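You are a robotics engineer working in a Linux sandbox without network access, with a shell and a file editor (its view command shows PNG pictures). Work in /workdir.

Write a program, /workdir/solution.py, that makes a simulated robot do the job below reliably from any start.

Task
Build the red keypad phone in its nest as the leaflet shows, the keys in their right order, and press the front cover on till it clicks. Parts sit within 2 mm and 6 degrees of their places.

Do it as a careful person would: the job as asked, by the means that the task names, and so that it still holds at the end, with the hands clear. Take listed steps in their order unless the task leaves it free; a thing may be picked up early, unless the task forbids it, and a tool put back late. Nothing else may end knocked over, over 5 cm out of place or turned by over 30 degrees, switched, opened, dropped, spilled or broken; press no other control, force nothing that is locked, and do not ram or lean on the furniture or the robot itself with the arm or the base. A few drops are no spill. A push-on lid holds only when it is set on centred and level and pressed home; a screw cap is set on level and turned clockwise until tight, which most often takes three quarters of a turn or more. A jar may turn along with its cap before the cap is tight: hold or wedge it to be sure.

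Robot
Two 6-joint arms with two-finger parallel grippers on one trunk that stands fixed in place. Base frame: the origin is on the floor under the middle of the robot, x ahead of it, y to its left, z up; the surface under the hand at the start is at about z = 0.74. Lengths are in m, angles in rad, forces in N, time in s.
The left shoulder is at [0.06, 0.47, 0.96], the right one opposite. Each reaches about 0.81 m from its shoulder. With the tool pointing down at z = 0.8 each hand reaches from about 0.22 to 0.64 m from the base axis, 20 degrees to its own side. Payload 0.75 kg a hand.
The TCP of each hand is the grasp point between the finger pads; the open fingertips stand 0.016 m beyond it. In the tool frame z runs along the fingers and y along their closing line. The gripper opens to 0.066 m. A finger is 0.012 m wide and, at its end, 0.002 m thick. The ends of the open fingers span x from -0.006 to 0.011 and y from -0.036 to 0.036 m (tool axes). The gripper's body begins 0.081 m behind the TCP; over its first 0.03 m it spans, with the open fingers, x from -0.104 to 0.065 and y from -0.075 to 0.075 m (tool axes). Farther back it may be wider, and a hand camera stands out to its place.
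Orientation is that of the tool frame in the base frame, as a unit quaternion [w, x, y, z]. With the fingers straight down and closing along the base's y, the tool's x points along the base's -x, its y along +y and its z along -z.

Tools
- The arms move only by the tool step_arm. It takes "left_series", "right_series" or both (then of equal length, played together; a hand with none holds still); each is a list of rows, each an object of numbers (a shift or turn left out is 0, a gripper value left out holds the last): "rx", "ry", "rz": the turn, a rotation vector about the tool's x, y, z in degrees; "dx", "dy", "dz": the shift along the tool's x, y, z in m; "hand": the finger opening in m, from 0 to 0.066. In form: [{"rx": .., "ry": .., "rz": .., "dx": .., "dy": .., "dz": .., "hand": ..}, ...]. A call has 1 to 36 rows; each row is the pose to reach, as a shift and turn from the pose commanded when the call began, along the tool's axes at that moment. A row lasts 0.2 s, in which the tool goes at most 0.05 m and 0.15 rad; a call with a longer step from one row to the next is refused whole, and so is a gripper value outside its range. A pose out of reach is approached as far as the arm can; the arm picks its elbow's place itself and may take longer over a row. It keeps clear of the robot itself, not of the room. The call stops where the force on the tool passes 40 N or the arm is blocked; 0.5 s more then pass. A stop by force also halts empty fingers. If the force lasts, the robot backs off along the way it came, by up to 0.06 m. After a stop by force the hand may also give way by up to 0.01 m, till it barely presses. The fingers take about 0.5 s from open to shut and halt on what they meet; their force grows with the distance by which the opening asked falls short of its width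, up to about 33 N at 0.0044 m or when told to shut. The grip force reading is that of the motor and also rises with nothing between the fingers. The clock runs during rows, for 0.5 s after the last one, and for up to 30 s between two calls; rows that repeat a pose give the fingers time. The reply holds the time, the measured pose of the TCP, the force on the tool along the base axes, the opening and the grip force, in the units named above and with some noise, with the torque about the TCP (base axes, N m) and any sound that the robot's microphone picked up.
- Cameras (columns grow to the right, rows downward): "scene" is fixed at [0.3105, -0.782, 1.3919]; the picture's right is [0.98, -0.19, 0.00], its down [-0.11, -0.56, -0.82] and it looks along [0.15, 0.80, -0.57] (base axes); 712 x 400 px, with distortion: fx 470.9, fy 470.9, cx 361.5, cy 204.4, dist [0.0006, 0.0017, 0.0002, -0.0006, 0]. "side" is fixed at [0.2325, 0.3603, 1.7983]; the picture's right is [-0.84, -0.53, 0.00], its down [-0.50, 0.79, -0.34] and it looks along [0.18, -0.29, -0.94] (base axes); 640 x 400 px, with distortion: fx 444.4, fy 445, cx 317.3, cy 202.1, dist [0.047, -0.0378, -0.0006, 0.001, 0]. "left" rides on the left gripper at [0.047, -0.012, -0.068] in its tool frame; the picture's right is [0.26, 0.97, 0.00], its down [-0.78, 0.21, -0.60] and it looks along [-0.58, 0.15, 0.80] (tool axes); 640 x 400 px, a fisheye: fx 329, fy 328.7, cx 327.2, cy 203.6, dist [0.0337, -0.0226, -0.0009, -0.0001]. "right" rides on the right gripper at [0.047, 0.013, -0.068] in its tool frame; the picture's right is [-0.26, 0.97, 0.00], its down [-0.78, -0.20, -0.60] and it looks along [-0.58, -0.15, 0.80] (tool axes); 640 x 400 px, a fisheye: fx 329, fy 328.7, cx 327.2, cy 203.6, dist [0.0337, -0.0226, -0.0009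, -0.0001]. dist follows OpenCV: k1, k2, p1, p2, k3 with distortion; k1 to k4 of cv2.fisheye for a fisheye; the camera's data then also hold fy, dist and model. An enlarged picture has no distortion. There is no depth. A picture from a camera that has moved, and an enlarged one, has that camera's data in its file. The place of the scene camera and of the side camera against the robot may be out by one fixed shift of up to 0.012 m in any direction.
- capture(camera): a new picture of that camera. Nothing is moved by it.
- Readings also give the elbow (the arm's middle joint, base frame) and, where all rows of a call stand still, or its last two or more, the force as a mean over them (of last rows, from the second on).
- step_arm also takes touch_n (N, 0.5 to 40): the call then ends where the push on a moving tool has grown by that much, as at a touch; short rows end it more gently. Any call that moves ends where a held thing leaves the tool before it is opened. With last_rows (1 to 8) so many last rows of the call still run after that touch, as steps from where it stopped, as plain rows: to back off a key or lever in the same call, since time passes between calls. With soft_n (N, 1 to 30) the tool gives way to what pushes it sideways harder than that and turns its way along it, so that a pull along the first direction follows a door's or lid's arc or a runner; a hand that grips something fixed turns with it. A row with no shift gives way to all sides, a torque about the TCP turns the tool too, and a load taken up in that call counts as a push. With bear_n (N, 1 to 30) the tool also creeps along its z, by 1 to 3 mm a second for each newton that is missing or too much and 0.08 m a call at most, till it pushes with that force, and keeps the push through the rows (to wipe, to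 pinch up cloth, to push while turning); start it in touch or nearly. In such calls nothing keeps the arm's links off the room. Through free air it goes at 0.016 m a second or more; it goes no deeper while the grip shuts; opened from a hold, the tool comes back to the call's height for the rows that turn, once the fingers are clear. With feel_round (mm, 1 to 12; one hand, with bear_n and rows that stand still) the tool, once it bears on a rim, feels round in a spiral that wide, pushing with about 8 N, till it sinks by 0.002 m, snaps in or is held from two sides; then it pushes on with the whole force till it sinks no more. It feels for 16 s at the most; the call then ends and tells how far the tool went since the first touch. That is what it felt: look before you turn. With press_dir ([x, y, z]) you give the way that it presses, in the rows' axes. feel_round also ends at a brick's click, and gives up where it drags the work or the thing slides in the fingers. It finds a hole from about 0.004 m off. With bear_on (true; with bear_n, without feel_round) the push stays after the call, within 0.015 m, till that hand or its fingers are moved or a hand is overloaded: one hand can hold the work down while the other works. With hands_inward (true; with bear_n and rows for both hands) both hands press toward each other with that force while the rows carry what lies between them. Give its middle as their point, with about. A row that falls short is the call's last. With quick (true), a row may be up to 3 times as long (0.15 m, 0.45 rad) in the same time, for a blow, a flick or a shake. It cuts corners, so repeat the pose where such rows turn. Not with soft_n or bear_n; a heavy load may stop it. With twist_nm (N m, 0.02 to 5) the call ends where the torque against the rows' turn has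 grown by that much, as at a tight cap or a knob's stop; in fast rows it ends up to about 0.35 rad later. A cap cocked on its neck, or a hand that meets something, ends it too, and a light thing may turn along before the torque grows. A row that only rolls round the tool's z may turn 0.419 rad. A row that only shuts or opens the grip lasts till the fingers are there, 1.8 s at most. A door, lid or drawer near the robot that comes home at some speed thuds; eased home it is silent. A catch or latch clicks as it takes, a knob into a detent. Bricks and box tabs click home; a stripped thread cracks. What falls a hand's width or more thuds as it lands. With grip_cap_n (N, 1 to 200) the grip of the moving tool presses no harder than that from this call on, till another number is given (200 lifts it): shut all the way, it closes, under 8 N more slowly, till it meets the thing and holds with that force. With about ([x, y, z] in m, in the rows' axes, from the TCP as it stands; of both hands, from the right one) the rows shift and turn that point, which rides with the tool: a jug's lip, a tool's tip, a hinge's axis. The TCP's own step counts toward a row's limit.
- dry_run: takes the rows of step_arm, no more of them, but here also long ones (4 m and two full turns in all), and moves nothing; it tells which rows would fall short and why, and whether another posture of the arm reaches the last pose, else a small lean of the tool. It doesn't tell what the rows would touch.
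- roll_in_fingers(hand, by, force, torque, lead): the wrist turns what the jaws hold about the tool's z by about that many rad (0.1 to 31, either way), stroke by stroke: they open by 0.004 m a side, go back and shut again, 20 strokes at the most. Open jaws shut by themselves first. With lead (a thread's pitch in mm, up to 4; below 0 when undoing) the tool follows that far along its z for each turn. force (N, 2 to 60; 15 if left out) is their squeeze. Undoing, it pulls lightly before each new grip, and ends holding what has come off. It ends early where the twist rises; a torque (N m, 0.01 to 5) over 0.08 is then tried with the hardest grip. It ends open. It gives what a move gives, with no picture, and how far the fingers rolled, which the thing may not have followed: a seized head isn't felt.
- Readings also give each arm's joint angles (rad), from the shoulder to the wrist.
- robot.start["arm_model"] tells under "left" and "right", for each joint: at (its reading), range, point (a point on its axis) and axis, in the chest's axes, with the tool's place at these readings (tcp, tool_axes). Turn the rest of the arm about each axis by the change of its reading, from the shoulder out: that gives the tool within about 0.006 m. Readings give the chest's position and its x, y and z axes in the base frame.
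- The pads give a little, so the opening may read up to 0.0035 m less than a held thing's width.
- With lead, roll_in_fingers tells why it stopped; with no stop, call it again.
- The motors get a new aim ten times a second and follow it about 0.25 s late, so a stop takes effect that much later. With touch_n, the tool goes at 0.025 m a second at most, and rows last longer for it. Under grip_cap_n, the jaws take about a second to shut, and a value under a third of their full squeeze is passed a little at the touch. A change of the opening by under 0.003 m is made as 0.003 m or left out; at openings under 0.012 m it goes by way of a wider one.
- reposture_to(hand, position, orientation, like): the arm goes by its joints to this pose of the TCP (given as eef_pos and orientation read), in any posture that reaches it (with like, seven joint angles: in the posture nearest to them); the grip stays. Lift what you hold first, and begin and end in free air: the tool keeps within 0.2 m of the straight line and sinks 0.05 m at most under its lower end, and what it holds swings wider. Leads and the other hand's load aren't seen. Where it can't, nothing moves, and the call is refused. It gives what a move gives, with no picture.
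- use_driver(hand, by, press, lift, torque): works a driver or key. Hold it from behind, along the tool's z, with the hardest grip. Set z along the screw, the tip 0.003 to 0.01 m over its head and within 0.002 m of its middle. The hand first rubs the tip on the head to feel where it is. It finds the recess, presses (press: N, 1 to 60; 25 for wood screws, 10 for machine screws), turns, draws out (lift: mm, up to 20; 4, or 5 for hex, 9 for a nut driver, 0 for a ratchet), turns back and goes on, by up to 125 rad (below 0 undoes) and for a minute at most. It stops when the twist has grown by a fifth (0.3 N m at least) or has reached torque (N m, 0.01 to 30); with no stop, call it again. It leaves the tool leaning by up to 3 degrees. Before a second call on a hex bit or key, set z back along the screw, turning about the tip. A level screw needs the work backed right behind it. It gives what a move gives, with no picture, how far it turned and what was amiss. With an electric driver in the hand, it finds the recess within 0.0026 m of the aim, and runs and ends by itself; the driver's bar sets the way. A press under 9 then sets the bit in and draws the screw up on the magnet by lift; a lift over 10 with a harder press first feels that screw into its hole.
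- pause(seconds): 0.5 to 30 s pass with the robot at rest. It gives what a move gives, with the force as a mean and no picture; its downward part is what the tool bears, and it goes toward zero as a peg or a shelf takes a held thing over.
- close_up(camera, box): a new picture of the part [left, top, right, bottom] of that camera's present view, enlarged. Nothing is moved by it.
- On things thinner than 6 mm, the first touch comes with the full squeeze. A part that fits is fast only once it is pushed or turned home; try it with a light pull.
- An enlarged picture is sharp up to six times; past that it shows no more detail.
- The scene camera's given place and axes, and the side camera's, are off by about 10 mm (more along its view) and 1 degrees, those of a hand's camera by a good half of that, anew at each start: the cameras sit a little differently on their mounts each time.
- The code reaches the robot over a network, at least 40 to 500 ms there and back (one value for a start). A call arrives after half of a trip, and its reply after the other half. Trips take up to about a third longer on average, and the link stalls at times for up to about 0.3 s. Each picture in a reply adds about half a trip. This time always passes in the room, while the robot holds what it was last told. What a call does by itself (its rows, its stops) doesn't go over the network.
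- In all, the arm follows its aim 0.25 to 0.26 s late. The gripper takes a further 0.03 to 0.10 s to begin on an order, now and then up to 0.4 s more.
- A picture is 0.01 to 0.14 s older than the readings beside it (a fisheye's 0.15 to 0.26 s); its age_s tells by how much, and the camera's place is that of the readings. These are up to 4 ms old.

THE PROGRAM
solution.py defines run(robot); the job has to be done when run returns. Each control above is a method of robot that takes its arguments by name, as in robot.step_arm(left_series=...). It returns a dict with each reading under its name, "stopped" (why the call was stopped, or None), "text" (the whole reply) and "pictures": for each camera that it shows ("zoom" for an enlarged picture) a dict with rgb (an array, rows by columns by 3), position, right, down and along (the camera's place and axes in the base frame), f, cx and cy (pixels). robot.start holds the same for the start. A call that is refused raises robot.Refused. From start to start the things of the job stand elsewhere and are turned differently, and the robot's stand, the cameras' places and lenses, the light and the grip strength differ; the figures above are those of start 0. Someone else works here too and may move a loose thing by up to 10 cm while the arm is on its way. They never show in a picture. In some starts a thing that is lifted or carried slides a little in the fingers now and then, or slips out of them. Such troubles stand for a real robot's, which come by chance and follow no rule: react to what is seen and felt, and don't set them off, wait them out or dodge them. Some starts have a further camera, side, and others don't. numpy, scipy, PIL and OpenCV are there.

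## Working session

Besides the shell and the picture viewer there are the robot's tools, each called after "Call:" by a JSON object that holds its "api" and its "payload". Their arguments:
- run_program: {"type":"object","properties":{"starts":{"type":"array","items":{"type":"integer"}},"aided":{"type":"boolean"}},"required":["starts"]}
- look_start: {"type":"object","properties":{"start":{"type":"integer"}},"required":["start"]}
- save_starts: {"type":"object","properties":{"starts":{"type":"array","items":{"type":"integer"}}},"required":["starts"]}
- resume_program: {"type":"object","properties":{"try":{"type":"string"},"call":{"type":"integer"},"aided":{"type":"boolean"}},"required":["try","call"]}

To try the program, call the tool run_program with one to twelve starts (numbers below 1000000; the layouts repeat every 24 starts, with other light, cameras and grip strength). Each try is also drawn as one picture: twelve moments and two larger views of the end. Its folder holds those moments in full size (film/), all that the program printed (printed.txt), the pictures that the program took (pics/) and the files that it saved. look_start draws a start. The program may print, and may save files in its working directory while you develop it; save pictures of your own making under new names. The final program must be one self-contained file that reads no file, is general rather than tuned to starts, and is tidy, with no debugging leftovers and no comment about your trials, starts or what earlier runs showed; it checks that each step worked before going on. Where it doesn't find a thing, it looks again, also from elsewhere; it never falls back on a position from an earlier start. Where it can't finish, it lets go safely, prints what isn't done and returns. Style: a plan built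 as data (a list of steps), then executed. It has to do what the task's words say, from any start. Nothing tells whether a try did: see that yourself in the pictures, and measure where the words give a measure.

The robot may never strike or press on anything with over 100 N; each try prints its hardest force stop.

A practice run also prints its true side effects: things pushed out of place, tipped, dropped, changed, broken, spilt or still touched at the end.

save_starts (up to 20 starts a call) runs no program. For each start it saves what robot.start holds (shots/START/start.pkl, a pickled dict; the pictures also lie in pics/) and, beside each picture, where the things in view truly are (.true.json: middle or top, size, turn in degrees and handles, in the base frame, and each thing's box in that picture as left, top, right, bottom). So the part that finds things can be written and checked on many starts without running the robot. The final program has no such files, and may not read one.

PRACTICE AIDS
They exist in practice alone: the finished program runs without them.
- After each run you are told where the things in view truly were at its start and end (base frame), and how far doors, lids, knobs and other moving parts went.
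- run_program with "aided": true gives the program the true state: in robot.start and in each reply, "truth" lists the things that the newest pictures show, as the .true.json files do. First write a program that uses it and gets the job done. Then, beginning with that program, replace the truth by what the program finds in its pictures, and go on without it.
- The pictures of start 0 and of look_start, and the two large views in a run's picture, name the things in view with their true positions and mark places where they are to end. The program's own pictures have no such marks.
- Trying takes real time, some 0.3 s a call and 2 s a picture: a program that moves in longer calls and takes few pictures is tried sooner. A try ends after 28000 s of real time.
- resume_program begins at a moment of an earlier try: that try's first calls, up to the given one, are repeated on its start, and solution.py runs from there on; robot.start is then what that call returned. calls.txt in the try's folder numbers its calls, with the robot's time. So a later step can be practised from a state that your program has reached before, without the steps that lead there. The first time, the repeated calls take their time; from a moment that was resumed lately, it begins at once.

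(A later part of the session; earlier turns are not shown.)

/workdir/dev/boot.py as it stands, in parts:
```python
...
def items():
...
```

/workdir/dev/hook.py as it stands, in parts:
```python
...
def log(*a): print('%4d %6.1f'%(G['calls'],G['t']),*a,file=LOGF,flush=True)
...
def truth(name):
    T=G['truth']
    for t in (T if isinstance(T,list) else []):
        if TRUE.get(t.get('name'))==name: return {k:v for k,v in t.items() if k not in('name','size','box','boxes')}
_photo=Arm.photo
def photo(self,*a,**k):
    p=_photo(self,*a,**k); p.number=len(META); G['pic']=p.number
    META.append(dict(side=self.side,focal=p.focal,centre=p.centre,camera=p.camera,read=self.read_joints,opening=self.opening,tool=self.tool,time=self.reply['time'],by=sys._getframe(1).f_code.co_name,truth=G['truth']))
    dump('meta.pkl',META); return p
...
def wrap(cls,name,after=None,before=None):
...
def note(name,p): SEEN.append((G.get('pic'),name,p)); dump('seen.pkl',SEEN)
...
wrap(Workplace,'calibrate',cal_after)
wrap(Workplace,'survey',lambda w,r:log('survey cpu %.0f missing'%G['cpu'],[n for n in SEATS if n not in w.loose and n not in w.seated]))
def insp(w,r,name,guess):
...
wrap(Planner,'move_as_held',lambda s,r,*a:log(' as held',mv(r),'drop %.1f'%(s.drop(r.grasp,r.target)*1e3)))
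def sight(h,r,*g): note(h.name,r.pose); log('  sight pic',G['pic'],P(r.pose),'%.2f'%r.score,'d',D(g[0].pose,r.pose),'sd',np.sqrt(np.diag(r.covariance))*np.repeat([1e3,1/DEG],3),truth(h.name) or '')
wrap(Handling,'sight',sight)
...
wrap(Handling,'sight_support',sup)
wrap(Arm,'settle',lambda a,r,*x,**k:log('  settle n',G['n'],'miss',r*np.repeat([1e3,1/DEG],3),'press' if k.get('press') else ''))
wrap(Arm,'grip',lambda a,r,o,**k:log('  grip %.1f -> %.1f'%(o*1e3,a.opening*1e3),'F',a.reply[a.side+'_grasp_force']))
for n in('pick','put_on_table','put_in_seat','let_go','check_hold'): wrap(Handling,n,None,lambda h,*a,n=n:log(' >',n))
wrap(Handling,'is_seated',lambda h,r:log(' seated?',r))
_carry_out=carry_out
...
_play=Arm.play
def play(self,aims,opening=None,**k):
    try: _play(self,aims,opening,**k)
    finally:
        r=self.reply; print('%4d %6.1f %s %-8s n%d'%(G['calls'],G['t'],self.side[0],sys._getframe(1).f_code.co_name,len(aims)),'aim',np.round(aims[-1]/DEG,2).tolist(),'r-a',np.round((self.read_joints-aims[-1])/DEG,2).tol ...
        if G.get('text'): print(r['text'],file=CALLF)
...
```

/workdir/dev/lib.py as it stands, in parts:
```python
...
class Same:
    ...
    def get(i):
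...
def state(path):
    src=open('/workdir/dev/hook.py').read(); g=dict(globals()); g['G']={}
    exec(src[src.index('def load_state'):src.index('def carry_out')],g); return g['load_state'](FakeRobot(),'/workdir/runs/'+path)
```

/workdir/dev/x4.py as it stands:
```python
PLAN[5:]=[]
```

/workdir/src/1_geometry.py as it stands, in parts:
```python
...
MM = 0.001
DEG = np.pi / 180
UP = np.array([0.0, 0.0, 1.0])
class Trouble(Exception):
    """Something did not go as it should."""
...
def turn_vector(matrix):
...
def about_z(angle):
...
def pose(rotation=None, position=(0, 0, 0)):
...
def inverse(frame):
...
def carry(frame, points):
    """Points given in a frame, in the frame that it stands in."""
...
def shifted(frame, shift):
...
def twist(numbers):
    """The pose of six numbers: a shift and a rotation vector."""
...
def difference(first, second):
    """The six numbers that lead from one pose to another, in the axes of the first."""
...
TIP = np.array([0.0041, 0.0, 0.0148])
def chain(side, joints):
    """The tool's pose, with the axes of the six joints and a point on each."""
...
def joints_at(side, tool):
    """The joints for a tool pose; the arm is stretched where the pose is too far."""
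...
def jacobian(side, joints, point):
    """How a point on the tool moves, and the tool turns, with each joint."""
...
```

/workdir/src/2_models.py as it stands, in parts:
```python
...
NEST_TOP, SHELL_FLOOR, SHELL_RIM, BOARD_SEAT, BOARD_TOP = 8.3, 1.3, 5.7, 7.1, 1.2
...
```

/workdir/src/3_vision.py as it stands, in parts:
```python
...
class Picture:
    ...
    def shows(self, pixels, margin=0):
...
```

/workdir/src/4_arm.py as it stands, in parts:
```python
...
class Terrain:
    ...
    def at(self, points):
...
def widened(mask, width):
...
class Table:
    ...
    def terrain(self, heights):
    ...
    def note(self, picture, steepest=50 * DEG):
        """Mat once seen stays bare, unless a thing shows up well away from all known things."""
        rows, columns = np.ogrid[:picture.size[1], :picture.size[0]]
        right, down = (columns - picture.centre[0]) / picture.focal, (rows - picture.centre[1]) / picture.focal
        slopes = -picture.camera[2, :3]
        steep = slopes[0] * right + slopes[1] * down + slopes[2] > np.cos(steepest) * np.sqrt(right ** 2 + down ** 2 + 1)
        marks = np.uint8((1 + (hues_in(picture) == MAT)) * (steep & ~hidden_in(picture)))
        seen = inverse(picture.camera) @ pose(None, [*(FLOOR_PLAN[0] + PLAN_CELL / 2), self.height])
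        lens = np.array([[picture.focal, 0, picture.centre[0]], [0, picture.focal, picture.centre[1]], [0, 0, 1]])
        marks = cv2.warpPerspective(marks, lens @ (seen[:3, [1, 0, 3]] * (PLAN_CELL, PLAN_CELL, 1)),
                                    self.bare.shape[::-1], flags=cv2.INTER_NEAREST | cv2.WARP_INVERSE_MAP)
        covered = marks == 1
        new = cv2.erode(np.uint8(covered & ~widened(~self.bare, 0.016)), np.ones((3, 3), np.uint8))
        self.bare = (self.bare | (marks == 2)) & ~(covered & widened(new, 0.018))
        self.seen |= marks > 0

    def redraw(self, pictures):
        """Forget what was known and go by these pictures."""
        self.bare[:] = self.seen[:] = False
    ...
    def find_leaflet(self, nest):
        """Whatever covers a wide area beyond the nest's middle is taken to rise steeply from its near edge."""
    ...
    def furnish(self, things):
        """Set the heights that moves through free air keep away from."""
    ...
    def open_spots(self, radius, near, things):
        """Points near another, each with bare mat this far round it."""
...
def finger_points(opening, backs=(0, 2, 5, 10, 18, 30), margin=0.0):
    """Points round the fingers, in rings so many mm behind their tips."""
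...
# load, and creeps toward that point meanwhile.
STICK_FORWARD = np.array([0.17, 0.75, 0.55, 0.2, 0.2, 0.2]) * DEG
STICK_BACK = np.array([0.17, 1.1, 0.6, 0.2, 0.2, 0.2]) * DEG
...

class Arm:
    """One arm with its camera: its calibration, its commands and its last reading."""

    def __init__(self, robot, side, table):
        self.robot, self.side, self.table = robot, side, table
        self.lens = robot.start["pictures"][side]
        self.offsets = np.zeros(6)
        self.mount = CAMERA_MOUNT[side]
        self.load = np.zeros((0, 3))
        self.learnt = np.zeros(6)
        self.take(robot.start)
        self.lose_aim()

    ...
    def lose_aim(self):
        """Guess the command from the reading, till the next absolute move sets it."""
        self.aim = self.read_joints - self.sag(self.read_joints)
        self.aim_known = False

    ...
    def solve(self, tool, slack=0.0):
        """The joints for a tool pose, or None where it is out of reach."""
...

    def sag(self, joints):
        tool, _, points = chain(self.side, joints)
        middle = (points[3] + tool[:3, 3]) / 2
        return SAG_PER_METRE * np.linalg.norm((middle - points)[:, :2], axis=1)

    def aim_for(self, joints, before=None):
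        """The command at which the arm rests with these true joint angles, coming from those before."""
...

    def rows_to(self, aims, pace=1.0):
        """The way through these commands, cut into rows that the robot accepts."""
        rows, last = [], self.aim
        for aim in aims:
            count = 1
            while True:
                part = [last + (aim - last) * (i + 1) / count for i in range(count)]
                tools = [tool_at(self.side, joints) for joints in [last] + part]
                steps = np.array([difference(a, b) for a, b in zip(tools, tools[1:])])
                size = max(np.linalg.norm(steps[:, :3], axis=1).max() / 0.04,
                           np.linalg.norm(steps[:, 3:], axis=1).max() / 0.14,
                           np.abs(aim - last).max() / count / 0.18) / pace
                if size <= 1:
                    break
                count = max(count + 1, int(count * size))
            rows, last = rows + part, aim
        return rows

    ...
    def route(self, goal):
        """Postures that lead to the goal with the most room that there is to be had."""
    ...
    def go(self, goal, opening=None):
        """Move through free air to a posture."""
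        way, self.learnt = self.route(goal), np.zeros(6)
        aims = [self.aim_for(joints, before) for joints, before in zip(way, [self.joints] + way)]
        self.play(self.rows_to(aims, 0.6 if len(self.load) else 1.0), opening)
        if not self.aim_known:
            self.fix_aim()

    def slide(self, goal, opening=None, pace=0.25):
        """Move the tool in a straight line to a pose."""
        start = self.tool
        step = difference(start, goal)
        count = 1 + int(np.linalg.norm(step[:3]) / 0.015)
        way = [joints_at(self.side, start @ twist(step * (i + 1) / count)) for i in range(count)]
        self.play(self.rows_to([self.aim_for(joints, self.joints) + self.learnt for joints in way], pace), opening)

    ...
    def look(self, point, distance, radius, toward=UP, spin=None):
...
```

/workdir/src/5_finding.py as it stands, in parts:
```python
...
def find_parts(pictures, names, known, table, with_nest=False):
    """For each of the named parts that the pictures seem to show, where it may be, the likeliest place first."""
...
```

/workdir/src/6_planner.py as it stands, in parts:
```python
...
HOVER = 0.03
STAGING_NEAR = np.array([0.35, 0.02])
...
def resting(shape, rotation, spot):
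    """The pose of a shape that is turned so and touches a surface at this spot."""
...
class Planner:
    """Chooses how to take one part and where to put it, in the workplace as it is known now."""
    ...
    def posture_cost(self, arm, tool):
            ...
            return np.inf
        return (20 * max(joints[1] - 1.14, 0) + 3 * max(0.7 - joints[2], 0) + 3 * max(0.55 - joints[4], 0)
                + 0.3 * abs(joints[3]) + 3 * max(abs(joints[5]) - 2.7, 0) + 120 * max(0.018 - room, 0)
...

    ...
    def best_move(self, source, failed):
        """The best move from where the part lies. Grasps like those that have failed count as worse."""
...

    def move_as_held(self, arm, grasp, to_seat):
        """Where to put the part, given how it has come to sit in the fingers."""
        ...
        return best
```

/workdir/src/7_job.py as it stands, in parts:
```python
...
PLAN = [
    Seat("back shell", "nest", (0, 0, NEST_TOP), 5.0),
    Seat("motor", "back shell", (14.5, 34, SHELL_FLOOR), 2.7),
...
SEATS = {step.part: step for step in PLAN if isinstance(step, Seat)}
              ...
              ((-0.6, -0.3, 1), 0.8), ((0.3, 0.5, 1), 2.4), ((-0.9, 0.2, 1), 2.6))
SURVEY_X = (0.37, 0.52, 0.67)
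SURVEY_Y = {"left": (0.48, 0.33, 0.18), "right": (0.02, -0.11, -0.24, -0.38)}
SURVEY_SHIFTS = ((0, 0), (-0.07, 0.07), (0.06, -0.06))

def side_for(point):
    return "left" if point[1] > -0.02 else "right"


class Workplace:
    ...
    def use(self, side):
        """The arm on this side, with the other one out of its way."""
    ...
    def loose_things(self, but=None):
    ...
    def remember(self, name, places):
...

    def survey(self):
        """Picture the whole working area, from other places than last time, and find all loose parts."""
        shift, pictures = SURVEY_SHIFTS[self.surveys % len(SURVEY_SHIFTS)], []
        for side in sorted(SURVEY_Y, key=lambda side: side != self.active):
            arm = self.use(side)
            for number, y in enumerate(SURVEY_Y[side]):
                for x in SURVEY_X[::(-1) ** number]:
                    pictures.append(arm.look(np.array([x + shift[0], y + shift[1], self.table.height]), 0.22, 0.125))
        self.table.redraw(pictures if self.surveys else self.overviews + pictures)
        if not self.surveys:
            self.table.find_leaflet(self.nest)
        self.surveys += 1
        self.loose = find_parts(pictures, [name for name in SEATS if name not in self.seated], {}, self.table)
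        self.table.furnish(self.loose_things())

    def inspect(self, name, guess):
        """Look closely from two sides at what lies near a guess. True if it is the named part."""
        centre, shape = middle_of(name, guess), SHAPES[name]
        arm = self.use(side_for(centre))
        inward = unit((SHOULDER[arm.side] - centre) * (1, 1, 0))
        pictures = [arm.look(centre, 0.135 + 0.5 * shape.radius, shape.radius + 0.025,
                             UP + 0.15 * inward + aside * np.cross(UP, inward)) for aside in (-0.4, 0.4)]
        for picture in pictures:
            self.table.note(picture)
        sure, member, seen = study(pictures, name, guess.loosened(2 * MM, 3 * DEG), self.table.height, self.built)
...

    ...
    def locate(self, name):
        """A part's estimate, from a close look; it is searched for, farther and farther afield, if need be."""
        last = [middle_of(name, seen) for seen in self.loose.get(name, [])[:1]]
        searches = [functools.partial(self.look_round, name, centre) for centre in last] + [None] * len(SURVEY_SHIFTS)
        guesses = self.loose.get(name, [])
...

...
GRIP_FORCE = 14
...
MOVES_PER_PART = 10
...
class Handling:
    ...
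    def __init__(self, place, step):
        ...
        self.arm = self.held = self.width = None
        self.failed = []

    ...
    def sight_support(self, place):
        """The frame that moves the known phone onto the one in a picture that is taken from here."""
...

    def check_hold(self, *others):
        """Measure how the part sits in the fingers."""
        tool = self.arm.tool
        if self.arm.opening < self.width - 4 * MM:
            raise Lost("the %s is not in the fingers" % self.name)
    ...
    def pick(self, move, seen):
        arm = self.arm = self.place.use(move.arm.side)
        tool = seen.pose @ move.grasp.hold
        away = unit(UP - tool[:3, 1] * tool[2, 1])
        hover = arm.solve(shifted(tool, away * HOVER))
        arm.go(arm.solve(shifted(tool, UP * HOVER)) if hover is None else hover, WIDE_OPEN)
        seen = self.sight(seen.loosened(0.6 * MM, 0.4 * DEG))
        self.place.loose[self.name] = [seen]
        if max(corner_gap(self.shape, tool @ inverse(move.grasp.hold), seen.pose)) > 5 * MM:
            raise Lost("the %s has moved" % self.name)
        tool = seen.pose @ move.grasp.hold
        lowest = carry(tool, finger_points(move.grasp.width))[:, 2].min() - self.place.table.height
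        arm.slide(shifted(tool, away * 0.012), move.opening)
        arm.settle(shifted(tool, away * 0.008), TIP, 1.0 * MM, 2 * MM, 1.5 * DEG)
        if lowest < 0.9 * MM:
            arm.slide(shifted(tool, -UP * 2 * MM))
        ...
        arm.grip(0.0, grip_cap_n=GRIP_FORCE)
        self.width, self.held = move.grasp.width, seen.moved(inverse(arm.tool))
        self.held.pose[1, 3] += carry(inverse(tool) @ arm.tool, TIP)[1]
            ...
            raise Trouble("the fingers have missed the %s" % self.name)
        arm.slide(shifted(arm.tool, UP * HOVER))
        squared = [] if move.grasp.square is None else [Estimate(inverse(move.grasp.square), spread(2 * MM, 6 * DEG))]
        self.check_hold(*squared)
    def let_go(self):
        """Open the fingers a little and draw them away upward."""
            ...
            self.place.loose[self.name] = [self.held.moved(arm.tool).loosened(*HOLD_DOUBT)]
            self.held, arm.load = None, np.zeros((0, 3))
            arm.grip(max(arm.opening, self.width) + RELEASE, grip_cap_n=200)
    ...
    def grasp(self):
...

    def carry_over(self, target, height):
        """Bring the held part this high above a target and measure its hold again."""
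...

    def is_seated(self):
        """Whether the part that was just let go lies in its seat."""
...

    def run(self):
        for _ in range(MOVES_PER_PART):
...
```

View /workdir/dev/v.png

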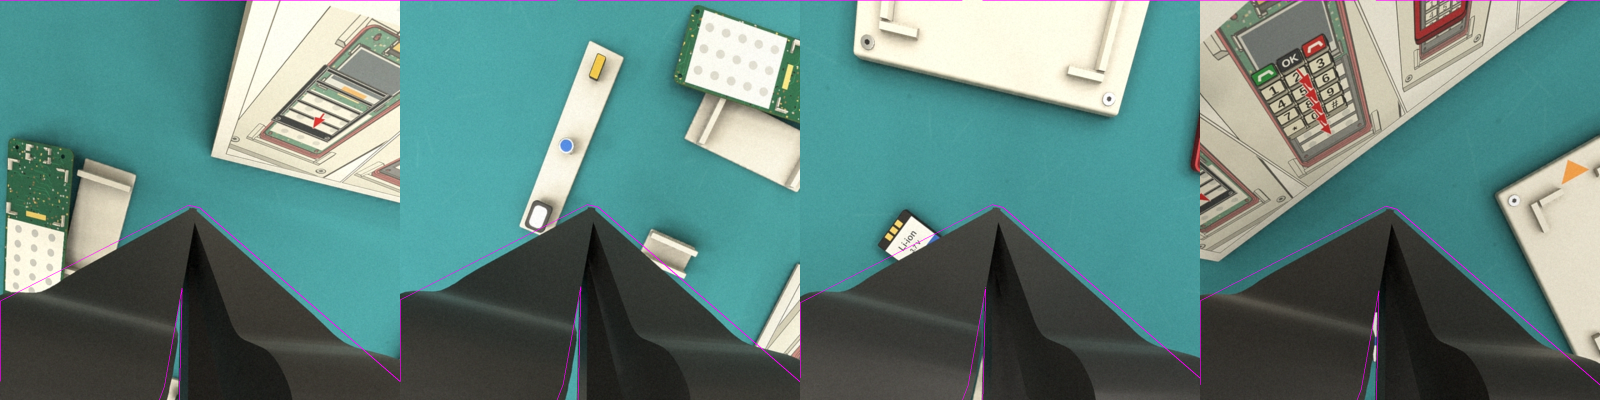

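```bash
cd /workdir && python - <<'EOF'
import re
def sub(path,old,new,n=1):
    s=open(path).read(); assert s.count(old)>=1,(path,old); open(path,'w').write(s.replace(old,new) if n==0 else s.replace(old,new,n))
def between(path,a,b,new):
    s=open(path).read(); i=s.index(a); j=s.index(b,i) if b else len(s); open(path,'w').write(s[:i]+new+s[j:])
open('dev/ed.py','w').write('''def sub(path,old,new,n=1):
    path='/workdir/src/'+[f for f in __import__('os').listdir('/workdir/src') if f.startswith(str(path))][0]
    s=open(path).read(); assert s.count(old)>=1,(path,old); open(path,'w').write(s.replace(old,new) if n==0 else s.replace(old,new,n))
def between(path,a,b,new):
    path='/workdir/src/'+[f for f in __import__('os').listdir('/workdir/src') if f.startswith(str(path))][0]
    s=open(path).read(); i=s.index(a); j=s.index(b,i) if b else len(s); open(path,'w').write(s[:i]+new+s[j:])
''')
A='src/4_arm.py'
between(A,'STICK_FORWARD =','\n\nclass Arm','''STICK = np.array([0.16, 0.5, 0.53, 0.16, 0.25, 0.18]) * DEG
STICK_PER_METRE = np.array([0.0, 1.4, 0.0, 0.0, 0.0, 0.0]) * DEG
SAG = np.array([0.0, 0.0, 0.33, 0.0, 0.09, 0.0]) * DEG
SAG_PER_METRE = np.array([0.0, 2.9, 0.0, 0.0, 0.0, 0.0]) * DEG
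CREEP_GAIN = np.array([2.0, 6.0, 2.5, 1.0, 1.0, 1.0])
''')
sub(A,'self.aim = self.read_joints - self.sag(self.read_joints)','self.aim = self.aim_for(self.joints)')
between(A,'    def sag(self','    def play(','''    def aim_for(self, joints, urge=0.0):
        """The command at which the arm rests with these true joint angles, pulling this far toward a side."""
        tool, _, points = chain(self.side, joints)
        lever = np.linalg.norm(((points[3] + tool[:3, 3]) / 2 - points[0])[:2])
        stick = 0.95 * (STICK + STICK_PER_METRE * lever)
        return joints - self.offsets - SAG - SAG_PER_METRE * lever + np.clip(urge, -stick, stick)

''')
sub(A,'aims = [self.aim_for(joints, before) for joints, before in zip(way, [self.joints] + way)]','aims = [self.aim_for(joints, joints - before) for joints, before in zip(way, [self.joints] + way)]')
between(A,'    def slide(self','    def photo(','''    def follow(self, way, opening=None, pace=0.25):
        """Go through nearby postures, after taking up the slack of the joints that have to move."""
        present = self.joints
        urge = CREEP_GAIN * (way[-1] - present)
        taut = self.rows_to([self.aim_for(present, 0.8 * CREEP_GAIN * (way[0] - present))])
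        self.play(taut + self.rows_to([self.aim_for(joints, urge) for joints in way], pace, taut[-1]), opening)

    def slide(self, goal, opening=None):
        """Move the tool in a straight line to a pose."""
        start = self.tool
        step = difference(start, goal)
        count = 1 + int(np.linalg.norm(step[:3]) / 0.01)
        self.follow([joints_at(self.side, start @ twist(step * (i + 1) / count)) for i in range(count)], opening)

    def miss(self, goal, point):
        """How far a point that rides with the tool, and the tool's turn, are from the goal's."""
        tool = self.tool
        return np.concatenate([carry(goal, point) - carry(tool, point), turn_vector(goal[:3, :3] @ tool[:3, :3].T)])

    def settle(self, goal, point, sideways, upward, angle=DEG, tries=20):
        """Correct the command till the point is that near its goal, and return what is still missing."""
        joints = joints_at(self.side, goal)
        weights = np.repeat([1, sideways / angle], 3)
        ease = np.array([1, 0.5, 1, 0.7, 0.7, 1])
        slopes = weights[:, None] * jacobian(self.side, joints, carry(goal, point)) * ease
        solver = ease[:, None] * np.linalg.solve(slopes.T @ slopes + 1e-5 * np.eye(6), slopes.T) * weights
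        learnt = np.zeros(6)
        for done in range(tries):
            miss = self.miss(goal, point)
            if max(np.linalg.norm(miss[:2]) / sideways, abs(miss[2]) / upward,
                   np.linalg.norm(miss[3:] * (0.6, 0.6, 1)) / angle) < 1 + 1.5 * (done / tries) ** 2:
                break
            step = solver @ (miss * (1, 1, 1, 0.5, 0.5, 0.7))
            self.play(self.rows_to([self.aim_for(joints, CREEP_GAIN * step) + learnt]))
            learnt = np.clip(learnt + np.clip(0.5 * step, -0.1 * DEG, 0.1 * DEG), -DEG, DEG)
        return self.miss(goal, point)

    def land(self, goal, point, height, gate, sideways, angle):
        """Sink from a height to a goal where something will stop the tool, and return how far above it that was.

        Only the shoulder turns, so the other joints stick and the point keeps to a known arc. The arc is
        laid so that the point is right over its goal at the height of the gate.
        """
        arc = jacobian(self.side, joints_at(self.side, goal), carry(goal, point))[:3, 1]
        above = shifted(goal, UP * gate + arc / arc[2] * (height - gate))
        if abs(self.miss(above, point)[2]) > 3 * MM:
            self.slide(above)
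        self.settle(above, point, sideways, 1.2 * MM, angle)
        for press in (3.5 * MM, 7 * MM):
            joints = self.joints
            joints[1] += (self.miss(goal, point)[2] - press) / arc[2]
            self.follow([joints], pace=0.12)
            if self.miss(goal, point)[2] > -0.7 * MM:
                break
        return -self.miss(goal, point)[2]

    def grip(self, opening, pressing=False, **options):
        """Work the fingers, with the arm at rest or else pressing on as it does."""
        self.play([self.aim if pressing else self.aim_for(self.joints)] * 2, opening, **options)

''')
sub(A,'''    def rows_to(self, aims, pace=1.0):
        """The way through these commands, cut into rows that the robot accepts."""
        rows, last = [], self.aim
''','''    def rows_to(self, aims, pace=1.0, last=None):
        """The way through these commands, cut into rows that the robot accepts."""
        rows, last = [], self.aim if last is None else last
''')
sub(A,'        self.learnt = np.zeros(6)\n','')
sub(A,'way, self.learnt = self.route(goal), np.zeros(6)','way = self.route(goal)')
sub(A,'''        """Mat once seen stays bare, unless a thing shows up well away from all known things."""
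''','''        """Add a picture and return the cells that it shows.

        Mat once seen stays bare, unless a thing shows up well away from all known things.
        """
''')
sub(A,'''        self.seen |= marks > 0

''','''        self.seen |= marks > 0
        return marks > 0

''')
J='src/7_job.py'
between(J,'SURVEY_X =','\n\ndef side_for','''WORK_AREA = (np.array([0.24, -0.44]), np.array([0.76, 0.55]))
SURVEY_SLANTS = ((0, 0, 1), (-0.4, 0.3, 1), (-0.3, -0.4, 1))
''')
between(J,'    def survey(self)','    def inspect(','''    def survey(self):
        """Picture all of the work area that is not known to be bare, and find the loose parts in it."""
        table, pictures = self.table, []
        slant = SURVEY_SLANTS[self.surveys % len(SURVEY_SLANTS)]
        spots = np.mgrid[tuple(slice(low, high, 0.008) for low, high in zip(*WORK_AREA))].reshape(2, -1).T
        spots = np.column_stack([spots, np.full(len(spots), table.height)])
        spots = spots[table.terrain(~widened(table.nest | (table.leaflet > 0), 0.012)).at(spots)]
        if self.surveys:
            table.bare[:] = False
        while len(spots := spots[~table.terrain(table.bare).at(spots)]):
            first = spots[np.argmax(spots[:, 1] * (1 if self.active == "left" or not pictures else -1))]
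            near = np.linalg.norm(spots - first, axis=1) < 0.11
            aim = spots[near].mean(axis=0)
            pictures.append(self.use(side_for(aim)).look(aim, 0.22, 0.125, slant))
            shown = table.terrain(~widened(~table.note(pictures[-1]), 0.02)).at(spots)
            spots = spots[~shown & (np.linalg.norm(spots - first, axis=1) > 0.03)]
        if not self.surveys:
            table.redraw(self.overviews + pictures)
            table.find_leaflet(self.nest)
        self.surveys += 1
        self.loose = find_parts(pictures, [name for name in SEATS if name not in self.seated], {}, table)
        table.furnish(self.loose_things())

''')
sub(J,'[None] * len(SURVEY_SHIFTS)','[None] * len(SURVEY_SLANTS)')
sub(J,'(0, 0, NEST_TOP), 5.0)','(0, 0, NEST_TOP + 1.8), 4.5)')
between(J,'        tool = seen.pose @ move.grasp.hold\n        lowest','        self.width, self.held = move','''        tool = seen.pose @ move.grasp.hold
        lowest = carry(tool, finger_points(move.grasp.width))[:, 2].min() - self.place.table.height
        arm.slide(shifted(tool, away * 0.01), move.opening)
        if pressing := lowest < 0.9 * MM:
            short = arm.land(shifted(tool, -UP * lowest), TIP, 8 * MM, 0.0, 0.8 * MM, 1.5 * DEG) + lowest
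        else:
            arm.settle(shifted(tool, away * 0.008), TIP, 1.0 * MM, 2.5 * MM, 1.5 * DEG)
            arm.slide(shifted(tool, away * 0.5 * MM))
            short = -arm.settle(tool, TIP, 0.8 * MM, 0.45 * MM, 1.5 * DEG)[2]
        if short > 2.5 * MM:
            raise Trouble("the fingers do not get down beside the %s" % self.name)
        arm.grip(0.0, pressing, grip_cap_n=GRIP_FORCE)
''')
sub(J,'''        arm.slide(shifted(arm.tool, UP * HOVER))
        squared''','''        self.lifted = True
        arm.slide(shifted(arm.tool, UP * HOVER))
        squared''')
sub(J,'self.failed = []','self.lifted, self.failed = False, []')
sub(J,'self.held, arm.load = None, np.zeros((0, 3))','self.held, self.lifted, arm.load = None, False, np.zeros((0, 3))')
between(J,'    def carry_over(','    def is_seated(','''    def carry_over(self, target):
        """Bring the held part to hover over a target."""
        joints = self.arm.solve(shifted(target @ inverse(self.held.pose), UP * HOVER))
        if joints is None:
            raise Trouble("the %s cannot be put down as it is held" % self.name)
        self.arm.go(joints)

    def put_on_table(self, planner, target):
        self.carry_over(target)
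        goal = shifted(target @ inverse(self.held.pose), UP * planner.drop(self.grasp(), target))
        self.arm.land(goal, carry(self.held.pose, self.shape.middle), 8 * MM, 0.0, 4 * MM, 3 * DEG)
        self.let_go()

    def put_in_seat(self, planner, target):
        arm, guide = self.arm, self.step.guide * MM
        angle = float(np.clip(0.45 * MM / self.shape.radius, 0.45 * DEG, 1.5 * DEG))
        self.carry_over(target)
        for _ in range(3):
            arm.slide(shifted(target @ inverse(self.held.pose), UP * (guide + 7 * MM)))
            self.check_hold()
            drop = planner.drop(self.grasp(), target)
            goal = shifted(self.sight_support(arm.tool @ self.held.pose) @ target @ inverse(self.held.pose), UP * drop)
            gate = max(guide - drop - 0.5 * MM, 0.0)
            if arm.land(goal, self.held.pose[:3, 3], gate + 3 * MM, gate, 0.45 * MM, angle) < 1.2 * MM:
                break
        self.let_go()

''')
between(J,'    def run(self)',None,'''    def attempt(self, planner, move, seen):
        """Carry out a move. True if that has seated the part."""
        self.pick(move, seen)
        put = planner.move_as_held(self.arm, self.grasp(), move.to_seat)
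        if not put.to_seat:
            self.put_on_table(planner, put.target)
            return False
        self.put_in_seat(planner, put.target)
        if not self.is_seated():
            raise Trouble("the %s does not lie in its seat" % self.name)
        return True

    def recover(self, planner):
        """Free the hand after a trouble; what it has lifted is set down on the table."""
        arm = self.arm
        if self.lifted:
            arm.grip(0.0)
            if self.is_holding():
                self.put_on_table(planner, planner.anywhere(arm, self.grasp()))
                return
            place = arm.tool @ self.held.pose
            self.held.pose = inverse(arm.tool) @ resting(self.shape, place[:3, :3], np.append(place[:2, 3], self.place.table.height))
        self.let_go()

    def run(self):
        for _ in range(MOVES_PER_PART):
            seen = self.place.locate(self.name)
            planner = Planner(self.place, self.step)
            move = planner.best_move(seen.pose, self.failed)
            try:
                if self.attempt(planner, move, seen):
                    self.place.seated.append(self.name)
                    self.place.remember(self.name, [])
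                    return
            except Trouble as trouble:
                if self.lifted or not isinstance(trouble, Lost):
                    self.failed.append(move)
                self.recover(planner)
        raise Trouble("the %s could not be seated" % self.name)
''')
sub(J,'''    def check_hold(self''','''    def is_holding(self):
        return self.arm.opening > max(self.width - 4 * MM, 0.4 * self.width)

    def check_hold(self''')
sub(J,'if self.arm.opening < self.width - 4 * MM:','if not self.is_holding():')
Pn='src/6_planner.py'
sub(Pn,'3 * max(0.7 - joints[2], 0) + 3 * max(0.55 - joints[4], 0)','25 * max(1.1 - joints[2], 0) ** 2 + 3 * max(0.55 - joints[4], 0)')
sub(Pn,'''    def move_as_held(''','''    def anywhere(self, arm, grasp):
        """A pose on the table for the part as it hangs in the fingers now."""
        rotation = (arm.tool @ inverse(grasp.hold))[:3, :3]
        spots = self.place.table.open_spots(self.shape.radius + 0.025, STAGING_NEAR, self.others)
        return min((resting(self.shape, about_z(yaw) @ rotation, spot) for spot in spots for yaw in np.arange(24) * 15 * DEG),
                   key=lambda target: self.posture_cost(arm, target @ grasp.hold))

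    def move_as_held(''')
EOF
python - <<'EOF'
s=open('/workdir/dev/hook.py').read()
s=s.replace("wrap(Arm,'grip',lambda a,r,o,**k:","wrap(Arm,'land',lambda a,r,g,p,*x:log('  land short %.1f'%(r*1e3),'miss',a.miss(g,p)*np.repeat([1e3,1/DEG],3),'q',a.joints[1:3]/DEG))\nwrap(Arm,'grip',lambda a,r,o,*x,**k:")
s=s.replace(",'press' if k.get('press') else ''))","))").replace("for n in('pick','put_on_table','put_in_seat','let_go','check_hold')","for n in('pick','put_on_table','put_in_seat','recover')")
s=s.replace("wrap(Handling,'is_seated'","wrap(Handling,'attempt')\nwrap(Handling,'is_seated'")
s=s.replace("""'sd',np.sqrt(np.diag(r.covariance))*np.repeat([1e3,1/DEG],3),truth(h.name) or '')""","""truth(h.name) or '')""")
s=s.replace("return {k:v for k,v in t.items() if k not in('name','size','box','boxes')}","return 'T[%.0f %.0f %.0f|y%.0f t%.0f]'%(t['centre'][0]*1e3,t['centre'][1]*1e3,t['foot_top_z'][0]*1e3,t['yaw'],t['tilt'])")
s=s.replace("log('survey cpu %.0f missing'%G['cpu'],","log('survey pic',G['pic'],'cpu %.0f missing'%G['cpu'],")
open('/workdir/dev/hook.py','w').write(s)
EOF
echo "MOVES_PER_PART=4" > dev/x4.py; dev/build.sh dev/hook.py dev/x4.py; cd dev; export OMP_NUM_THREADS=1 OPENBLAS_NUM_THREADS=1; python p1.py 017_start0 2>&1 | tail -20
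```

```text
017_start0 24 {'back shell': 2}
  back shell  0.5s l>seat c2.1 w56 o66 lean15 tip[  0 -13   2] tilt15/15
  motor       1.9s l>seat c4.9 w10 o20 lean30 tip[2 1 5] tilt33/30
  speaker     0.4s l>seat c3.8 w20 o30 lean30 tip[0 2 5] tilt30/30
  battery     0.2s l>seat c1.9 w34 o44 lean-20 tip[0 0 3] tilt19/20
  board       0.2s l>seat c9.0 w50 o57 lean-10 tip[  0 -50  -1] tilt17/10
  earpiece    0.3s l>seat c7.3 w6 o16 lean40 tip[2 0 3] tilt38/40 T5
  display     2.2s r~>top c22.8 w42 o56 lean-50 tip[0 2 4] tilt50/50 | l>seat c2.8 w42 o52 lean30 tip[0 1 3] tilt30/30
  key frame   0.6s r>top c9.0 w49 o59 lean10 tip[0 0 1] tilt10/10 | l>seat c2.3 w49 o59 lean15 tip[0 0 1] tilt15/15
  call row    2.3s r>top c14.8 w9 o19 lean-45 tip[10  0  5] tilt25/45 | l>seat c1.6 w41 o51 lean20 tip[0 0 4] tilt20/20
  row 123     1.3s l>seat c5.4 w41 o51 lean40 tip[0 2 6] tilt39/40
  row 456     2.9s r>top c10.3 w41 o45 lean30 tip[0 0 4] tilt33/30 | l>seat c1.1 w41 o51 lean15 tip[0 0 4] tilt15/15
  row 789     3.1s r>top c6.5 w9 o19 lean0 tip[0 0 2] tilt2/0 | l>seat c1.0 w41 o51 lean15 tip[0 0 4] tilt15/15
  row *0#     2.7s r>top c7.6 w9 o19 lean30 tip[0 0 4] tilt3/30 | l>seat c1.0 w41 o51 lean10 tip[0 0 3] tilt10/10
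  front cover 1.5s r>top c9.1 w56 o66 lean20 tip[0 0 5] tilt20/20 | l>seat c1.3 w56 o66 lean20 tip[  0 -13   5] tilt20/20
```

```bash
cd /workdir; ls; wc -l src/*.py solution.py; cat dev/x4.py; cat dev/build.sh; cat dev/hook.py
```

```text
__pycache__
dev
pics
runs
shots
solution.py
src
start0
   178 src/1_geometry.py
   262 src/2_models.py
   449 src/3_vision.py
   488 src/4_arm.py
   115 src/5_finding.py
   234 src/6_planner.py
   367 src/7_job.py
    30 src/8_run.py
  2256 solution.py
  4379 total
MOVES_PER_PART=4
#!/bin/bash
cat /workdir/src/*.py "$@" > /workdir/solution.py


# ---- dev hooks
import pickle,os,time,traceback,sys,copy
np.set_printoptions(linewidth=220,suppress=True,precision=1)
META=[]; SEEN=[]; LOGF=open('log.txt','w'); G=dict(calls=0,t=0,truth={},sounds=[])
TRUE={'red back shell':'back shell','white battery':'battery','ringer speaker':'speaker','vibration motor':'motor','motor':'motor','earpiece':'earpiece','keypad board':'board','key frame':'key frame','small display':'display','red front cover':'front cover','call key row':'call row','key row one to three':'row 123','key row four to six':'row 456','key row seven to nine':'row 789','star key row':'row *0#'}
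def log(*a): print('%4d %6.1f'%(G['calls'],G['t']),*a,file=LOGF,flush=True)
def dump(name,x): pickle.dump(x,open(name,'wb'))
def P(p): return '[%.1f %.1f %.1f|y%.1f t%.1f]'%(*(p[:3,3]*1e3),yaw_of(p)/DEG,tilt_of(p)/DEG)
def D(a,b):
    d=difference(a,b); return '(%.2f %.2f %.2f|%.1f %.1f %.1f)'%(*(d[:3]*1e3),*(d[3:]/DEG))
class Proxy:
    def __init__(s,r): s.r=r; s.start=r.start; s.Refused=r.Refused
    def __getattr__(s,n):
        f=getattr(s.r,n)
        def g(**k):
            x=f(**k); G['calls']+=1; G['t']=x.get('time',G['t'])
            if x.get('truth'): G['truth']=x['truth']
            extra={a:b for a,b in x.items() if 'joints allow' not in a and 'cx and cy' not in a and not a.startswith(('left_','right_','chest')) and a not in('time','text','pictures','truth','stopped')}
            if extra or x.get('stopped'): log('   !!',n,x.get('stopped'),str(extra)[:300])
            return x
        return g
def truth(name):
    T=G['truth']
    for t in (T if isinstance(T,list) else []):
        if TRUE.get(t.get('name'))==name: return 'T[%.0f %.0f %.0f|y%.0f t%.0f]'%(t['centre'][0]*1e3,t['centre'][1]*1e3,t['foot_top_z'][0]*1e3,t['yaw'],t['tilt'])
_photo=Arm.photo
def photo(self,*a,**k):
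    p=_photo(self,*a,**k); p.number=len(META); G['pic']=p.number
    META.append(dict(side=self.side,focal=p.focal,centre=p.centre,camera=p.camera,read=self.read_joints,opening=self.opening,tool=self.tool,time=self.reply['time'],by=sys._getframe(1).f_code.co_name,truth=G['truth']))
    dump('meta.pkl',META); return p
Arm.photo=photo
def wrap(cls,name,after=None,before=None):
    f=getattr(cls,name)
    def g(self,*a,**k):
        if before: before(self,*a,**k)
        c,t=G['calls'],time.process_time()
        try: r=f(self,*a,**k)
        except Trouble as e:
            if not getattr(e,'told',0): log('  TROUBLE in',name,type(e).__name__,e,'pic',G.get('pic')); e.told=1
            raise
        G['n'],G['cpu']=G['calls']-c,time.process_time()-t
        if after: after(self,r,*a,**k)
        return r
    setattr(cls,name,g)
def note(name,p): SEEN.append((G.get('pic'),name,p)); dump('seen.pkl',SEEN)
def mv(m):
    h=m.grasp.hold
    return '%s%s%s c%.1f w%.0f o%.0f lean%.0f tip%s'%(m.arm.side[0],'' if m.grasp.square is None else '~','>seat' if m.to_seat else '>'+face_up(m.target),m.cost,m.grasp.width*1e3,m.opening*1e3,np.degrees(np.arcsin(h[2,0])),carry(h,TIP)*1e3)+' tool tilt %.0f'%(180-tilt_of(m.target@h)/DEG)+' '+P(m.target)
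def cal_after(w,r,side):
    c=w.calibration; n=c.numbers; k=12*list(w.arms).index(side)
    log('cal',side,'off',n[k:k+6]/DEG,'mount',n[k+6:k+9]*1e3,n[k+9:k+12]/DEG,'nest',P(c.nest),'res',np.sqrt((c.misses(n)[30:].reshape(-1,6)**2).mean(1)))
wrap(Workplace,'calibrate',cal_after)
wrap(Workplace,'survey',lambda w,r:log('survey pic',G['pic'],'cpu %.0f missing'%G['cpu'],[n for n in SEATS if n not in w.loose and n not in w.seated]))
def insp(w,r,name,guess):
    s=w.loose[name][0] if r else guess
    note(name,s.pose); log(' inspect',name,r,'pic',G['pic'],P(s.pose),'%.2f'%s.score,'from guess',D(guess.pose,s.pose),'cpu %.1f'%G['cpu'],truth(name))
wrap(Workplace,'inspect',insp)
wrap(Workplace,'look_round',lambda w,r,name,c:log(' look_round',name,len(r)))
wrap(Planner,'best_move',lambda s,r,*a:log(' plan',mv(r),'cpu %.1f'%G['cpu']))
wrap(Planner,'move_as_held',lambda s,r,*a:log(' as held',mv(r),'drop %.1f'%(s.drop(r.grasp,r.target)*1e3)))
def sight(h,r,*g): note(h.name,r.pose); log('  sight pic',G['pic'],P(r.pose),'%.2f'%r.score,'d',D(g[0].pose,r.pose),truth(h.name) or '')
wrap(Handling,'sight',sight)
def sup(h,r,*g):
    k=h.place.seat_of(h.step.support); note(h.step.support,r@k); s=h.place.seat_of(h.name); log('  support pic',G['pic'],D(s,r@s))
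wrap(Handling,'sight_support',sup)
wrap(Arm,'settle',lambda a,r,*x,**k:log('  settle n',G['n'],'miss',r*np.repeat([1e3,1/DEG],3)))
wrap(Arm,'land',lambda a,r,g,p,*x:log('  land short %.1f'%(r*1e3),'miss',a.miss(g,p)*np.repeat([1e3,1/DEG],3),'q',a.joints[1:3]/DEG))
wrap(Arm,'grip',lambda a,r,o,*x,**k:log('  grip %.1f -> %.1f'%(o*1e3,a.opening*1e3),'F',a.reply[a.side+'_grasp_force']))
for n in('pick','put_on_table','put_in_seat','recover'): wrap(Handling,n,None,lambda h,*a,n=n:log(' >',n))
wrap(Handling,'attempt')
wrap(Handling,'is_seated',lambda h,r:log(' seated?',r))
_carry_out=carry_out
def save_state(place,tag):
    keep=[(a,a.robot) for a in place.arms.values()]; over=place.overviews; place.overviews=[]
    for a,_ in keep: a.robot=None
    def plain(o):
        if isinstance(o,np.ndarray): return o
        if isinstance(o,dict): return {k:plain(v) for k,v in o.items()}
        if isinstance(o,(list,tuple)): return type(o)(plain(v) for v in o)
        if isinstance(o,Arm): return ('ARM',o.side)
        if isinstance(o,Estimate): return ('EST',o.pose,o.covariance,o.score)
        return o
    t=place.table; c=place.calibration
    S=dict(calls=G['calls'],place={k:plain(v) for k,v in vars(place).items() if k not in('table','arms','calibration','robot')},
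      table=dict(height=t.height,bare=np.packbits(t.bare),seen=np.packbits(t.seen),leaflet=t.leaflet[::4,::4]),cal={k:plain(v) for k,v in vars(c).items() if k!='arms'},
      arms={s:{k:v for k,v in vars(a).items() if k not in('robot','table','lens','reply')} for s,a in place.arms.items()},lens={s:{k:v for k,v in a.lens.items() if k!='rgb'} for s,a in place.arms.items()})
    dump('state_%s.pkl'%tag,S); place.overviews=over
    for a,r in keep: a.robot=r
def load_state(robot,path):
    S=pickle.load(open(path,'rb')); G['calls']=S['calls']
    robot.start=dict(robot.start); robot.start['pictures']={s:dict(l,rgb=np.zeros((400,640,3),np.uint8)) for s,l in S['lens'].items()}
    if 'left_eef_pos' not in robot.start or 'right_eef_pos' not in robot.start: robot.start.update({k:v for k,v in robot.pause(seconds=0.5).items() if k!='pictures'})
    w=Workplace(robot)
    def back(o):
        if isinstance(o,tuple) and len(o) and isinstance(o[0],str) and o[0]=='ARM': return w.arms[o[1]]
        if isinstance(o,tuple) and len(o) and isinstance(o[0],str) and o[0]=='EST': return Estimate(*o[1:])
        if isinstance(o,dict): return {k:back(v) for k,v in o.items()}
        if isinstance(o,(list,tuple)): return type(o)(back(v) for v in o)
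        return o
    vars(w).update(back(S['place'])); vars(w.calibration).update(back(S['cal']))
    for s,a in w.arms.items(): vars(a).update(S['arms'][s])
    t=w.table; t.height=S['table']['height']
    for k in('bare','seen'): setattr(t,k,np.unpackbits(S['table'][k])[:t.bare.size].reshape(t.bare.shape)>0)
    t.leaflet=np.repeat(np.repeat(S['table']['leaflet'],4,0),4,1); t.nest=t.footprint(NEST,w.nest); t.furnish(w.loose_things())
    return w
def carry_out(place,step):
    k=PLAN.index(step); save_state(place,k); log('=====',k,step.part,'(resume at call %d)'%G['calls'])
    _carry_out(place,step)
_run=run
def run(robot):
    try: _run(Proxy(robot))
    except Exception: log(traceback.format_exc()); print(traceback.format_exc()[-600:])
    log('END cpu %.0f'%time.process_time())
CALLF=open('calls.log','w')
_play=Arm.play
def play(self,aims,opening=None,**k):
    try: _play(self,aims,opening,**k)
    finally:
        r=self.reply; print('%4d %6.1f %s %-8s n%d'%(G['calls'],G['t'],self.side[0],sys._getframe(1).f_code.co_name,len(aims)),'aim',np.round(aims[-1]/DEG,2).tolist(),'r-a',np.round((self.read_joints-aims[-1])/DEG,2).tolist(),'tip',np.round(carry(self.tool,TIP)*1e3,1).tolist(),'F',r[self.side+'_force'],file=CALLF,flush=True)
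        if G.get('text'): print(r['text'],file=CALLF)
Arm.play=play
def resume(path,last=99):
    def run(robot):
        robot=Proxy(robot)
        try:
            w=load_state(robot,'/workdir/runs/'+path)
            for st in PLAN[int(path.split('_')[-1][:-4]):last]: carry_out(w,st)
        except Exception: log(traceback.format_exc()); print(traceback.format_exc()[-300:])
        log('END cpu %.0f'%time.process_time())
    return run
```

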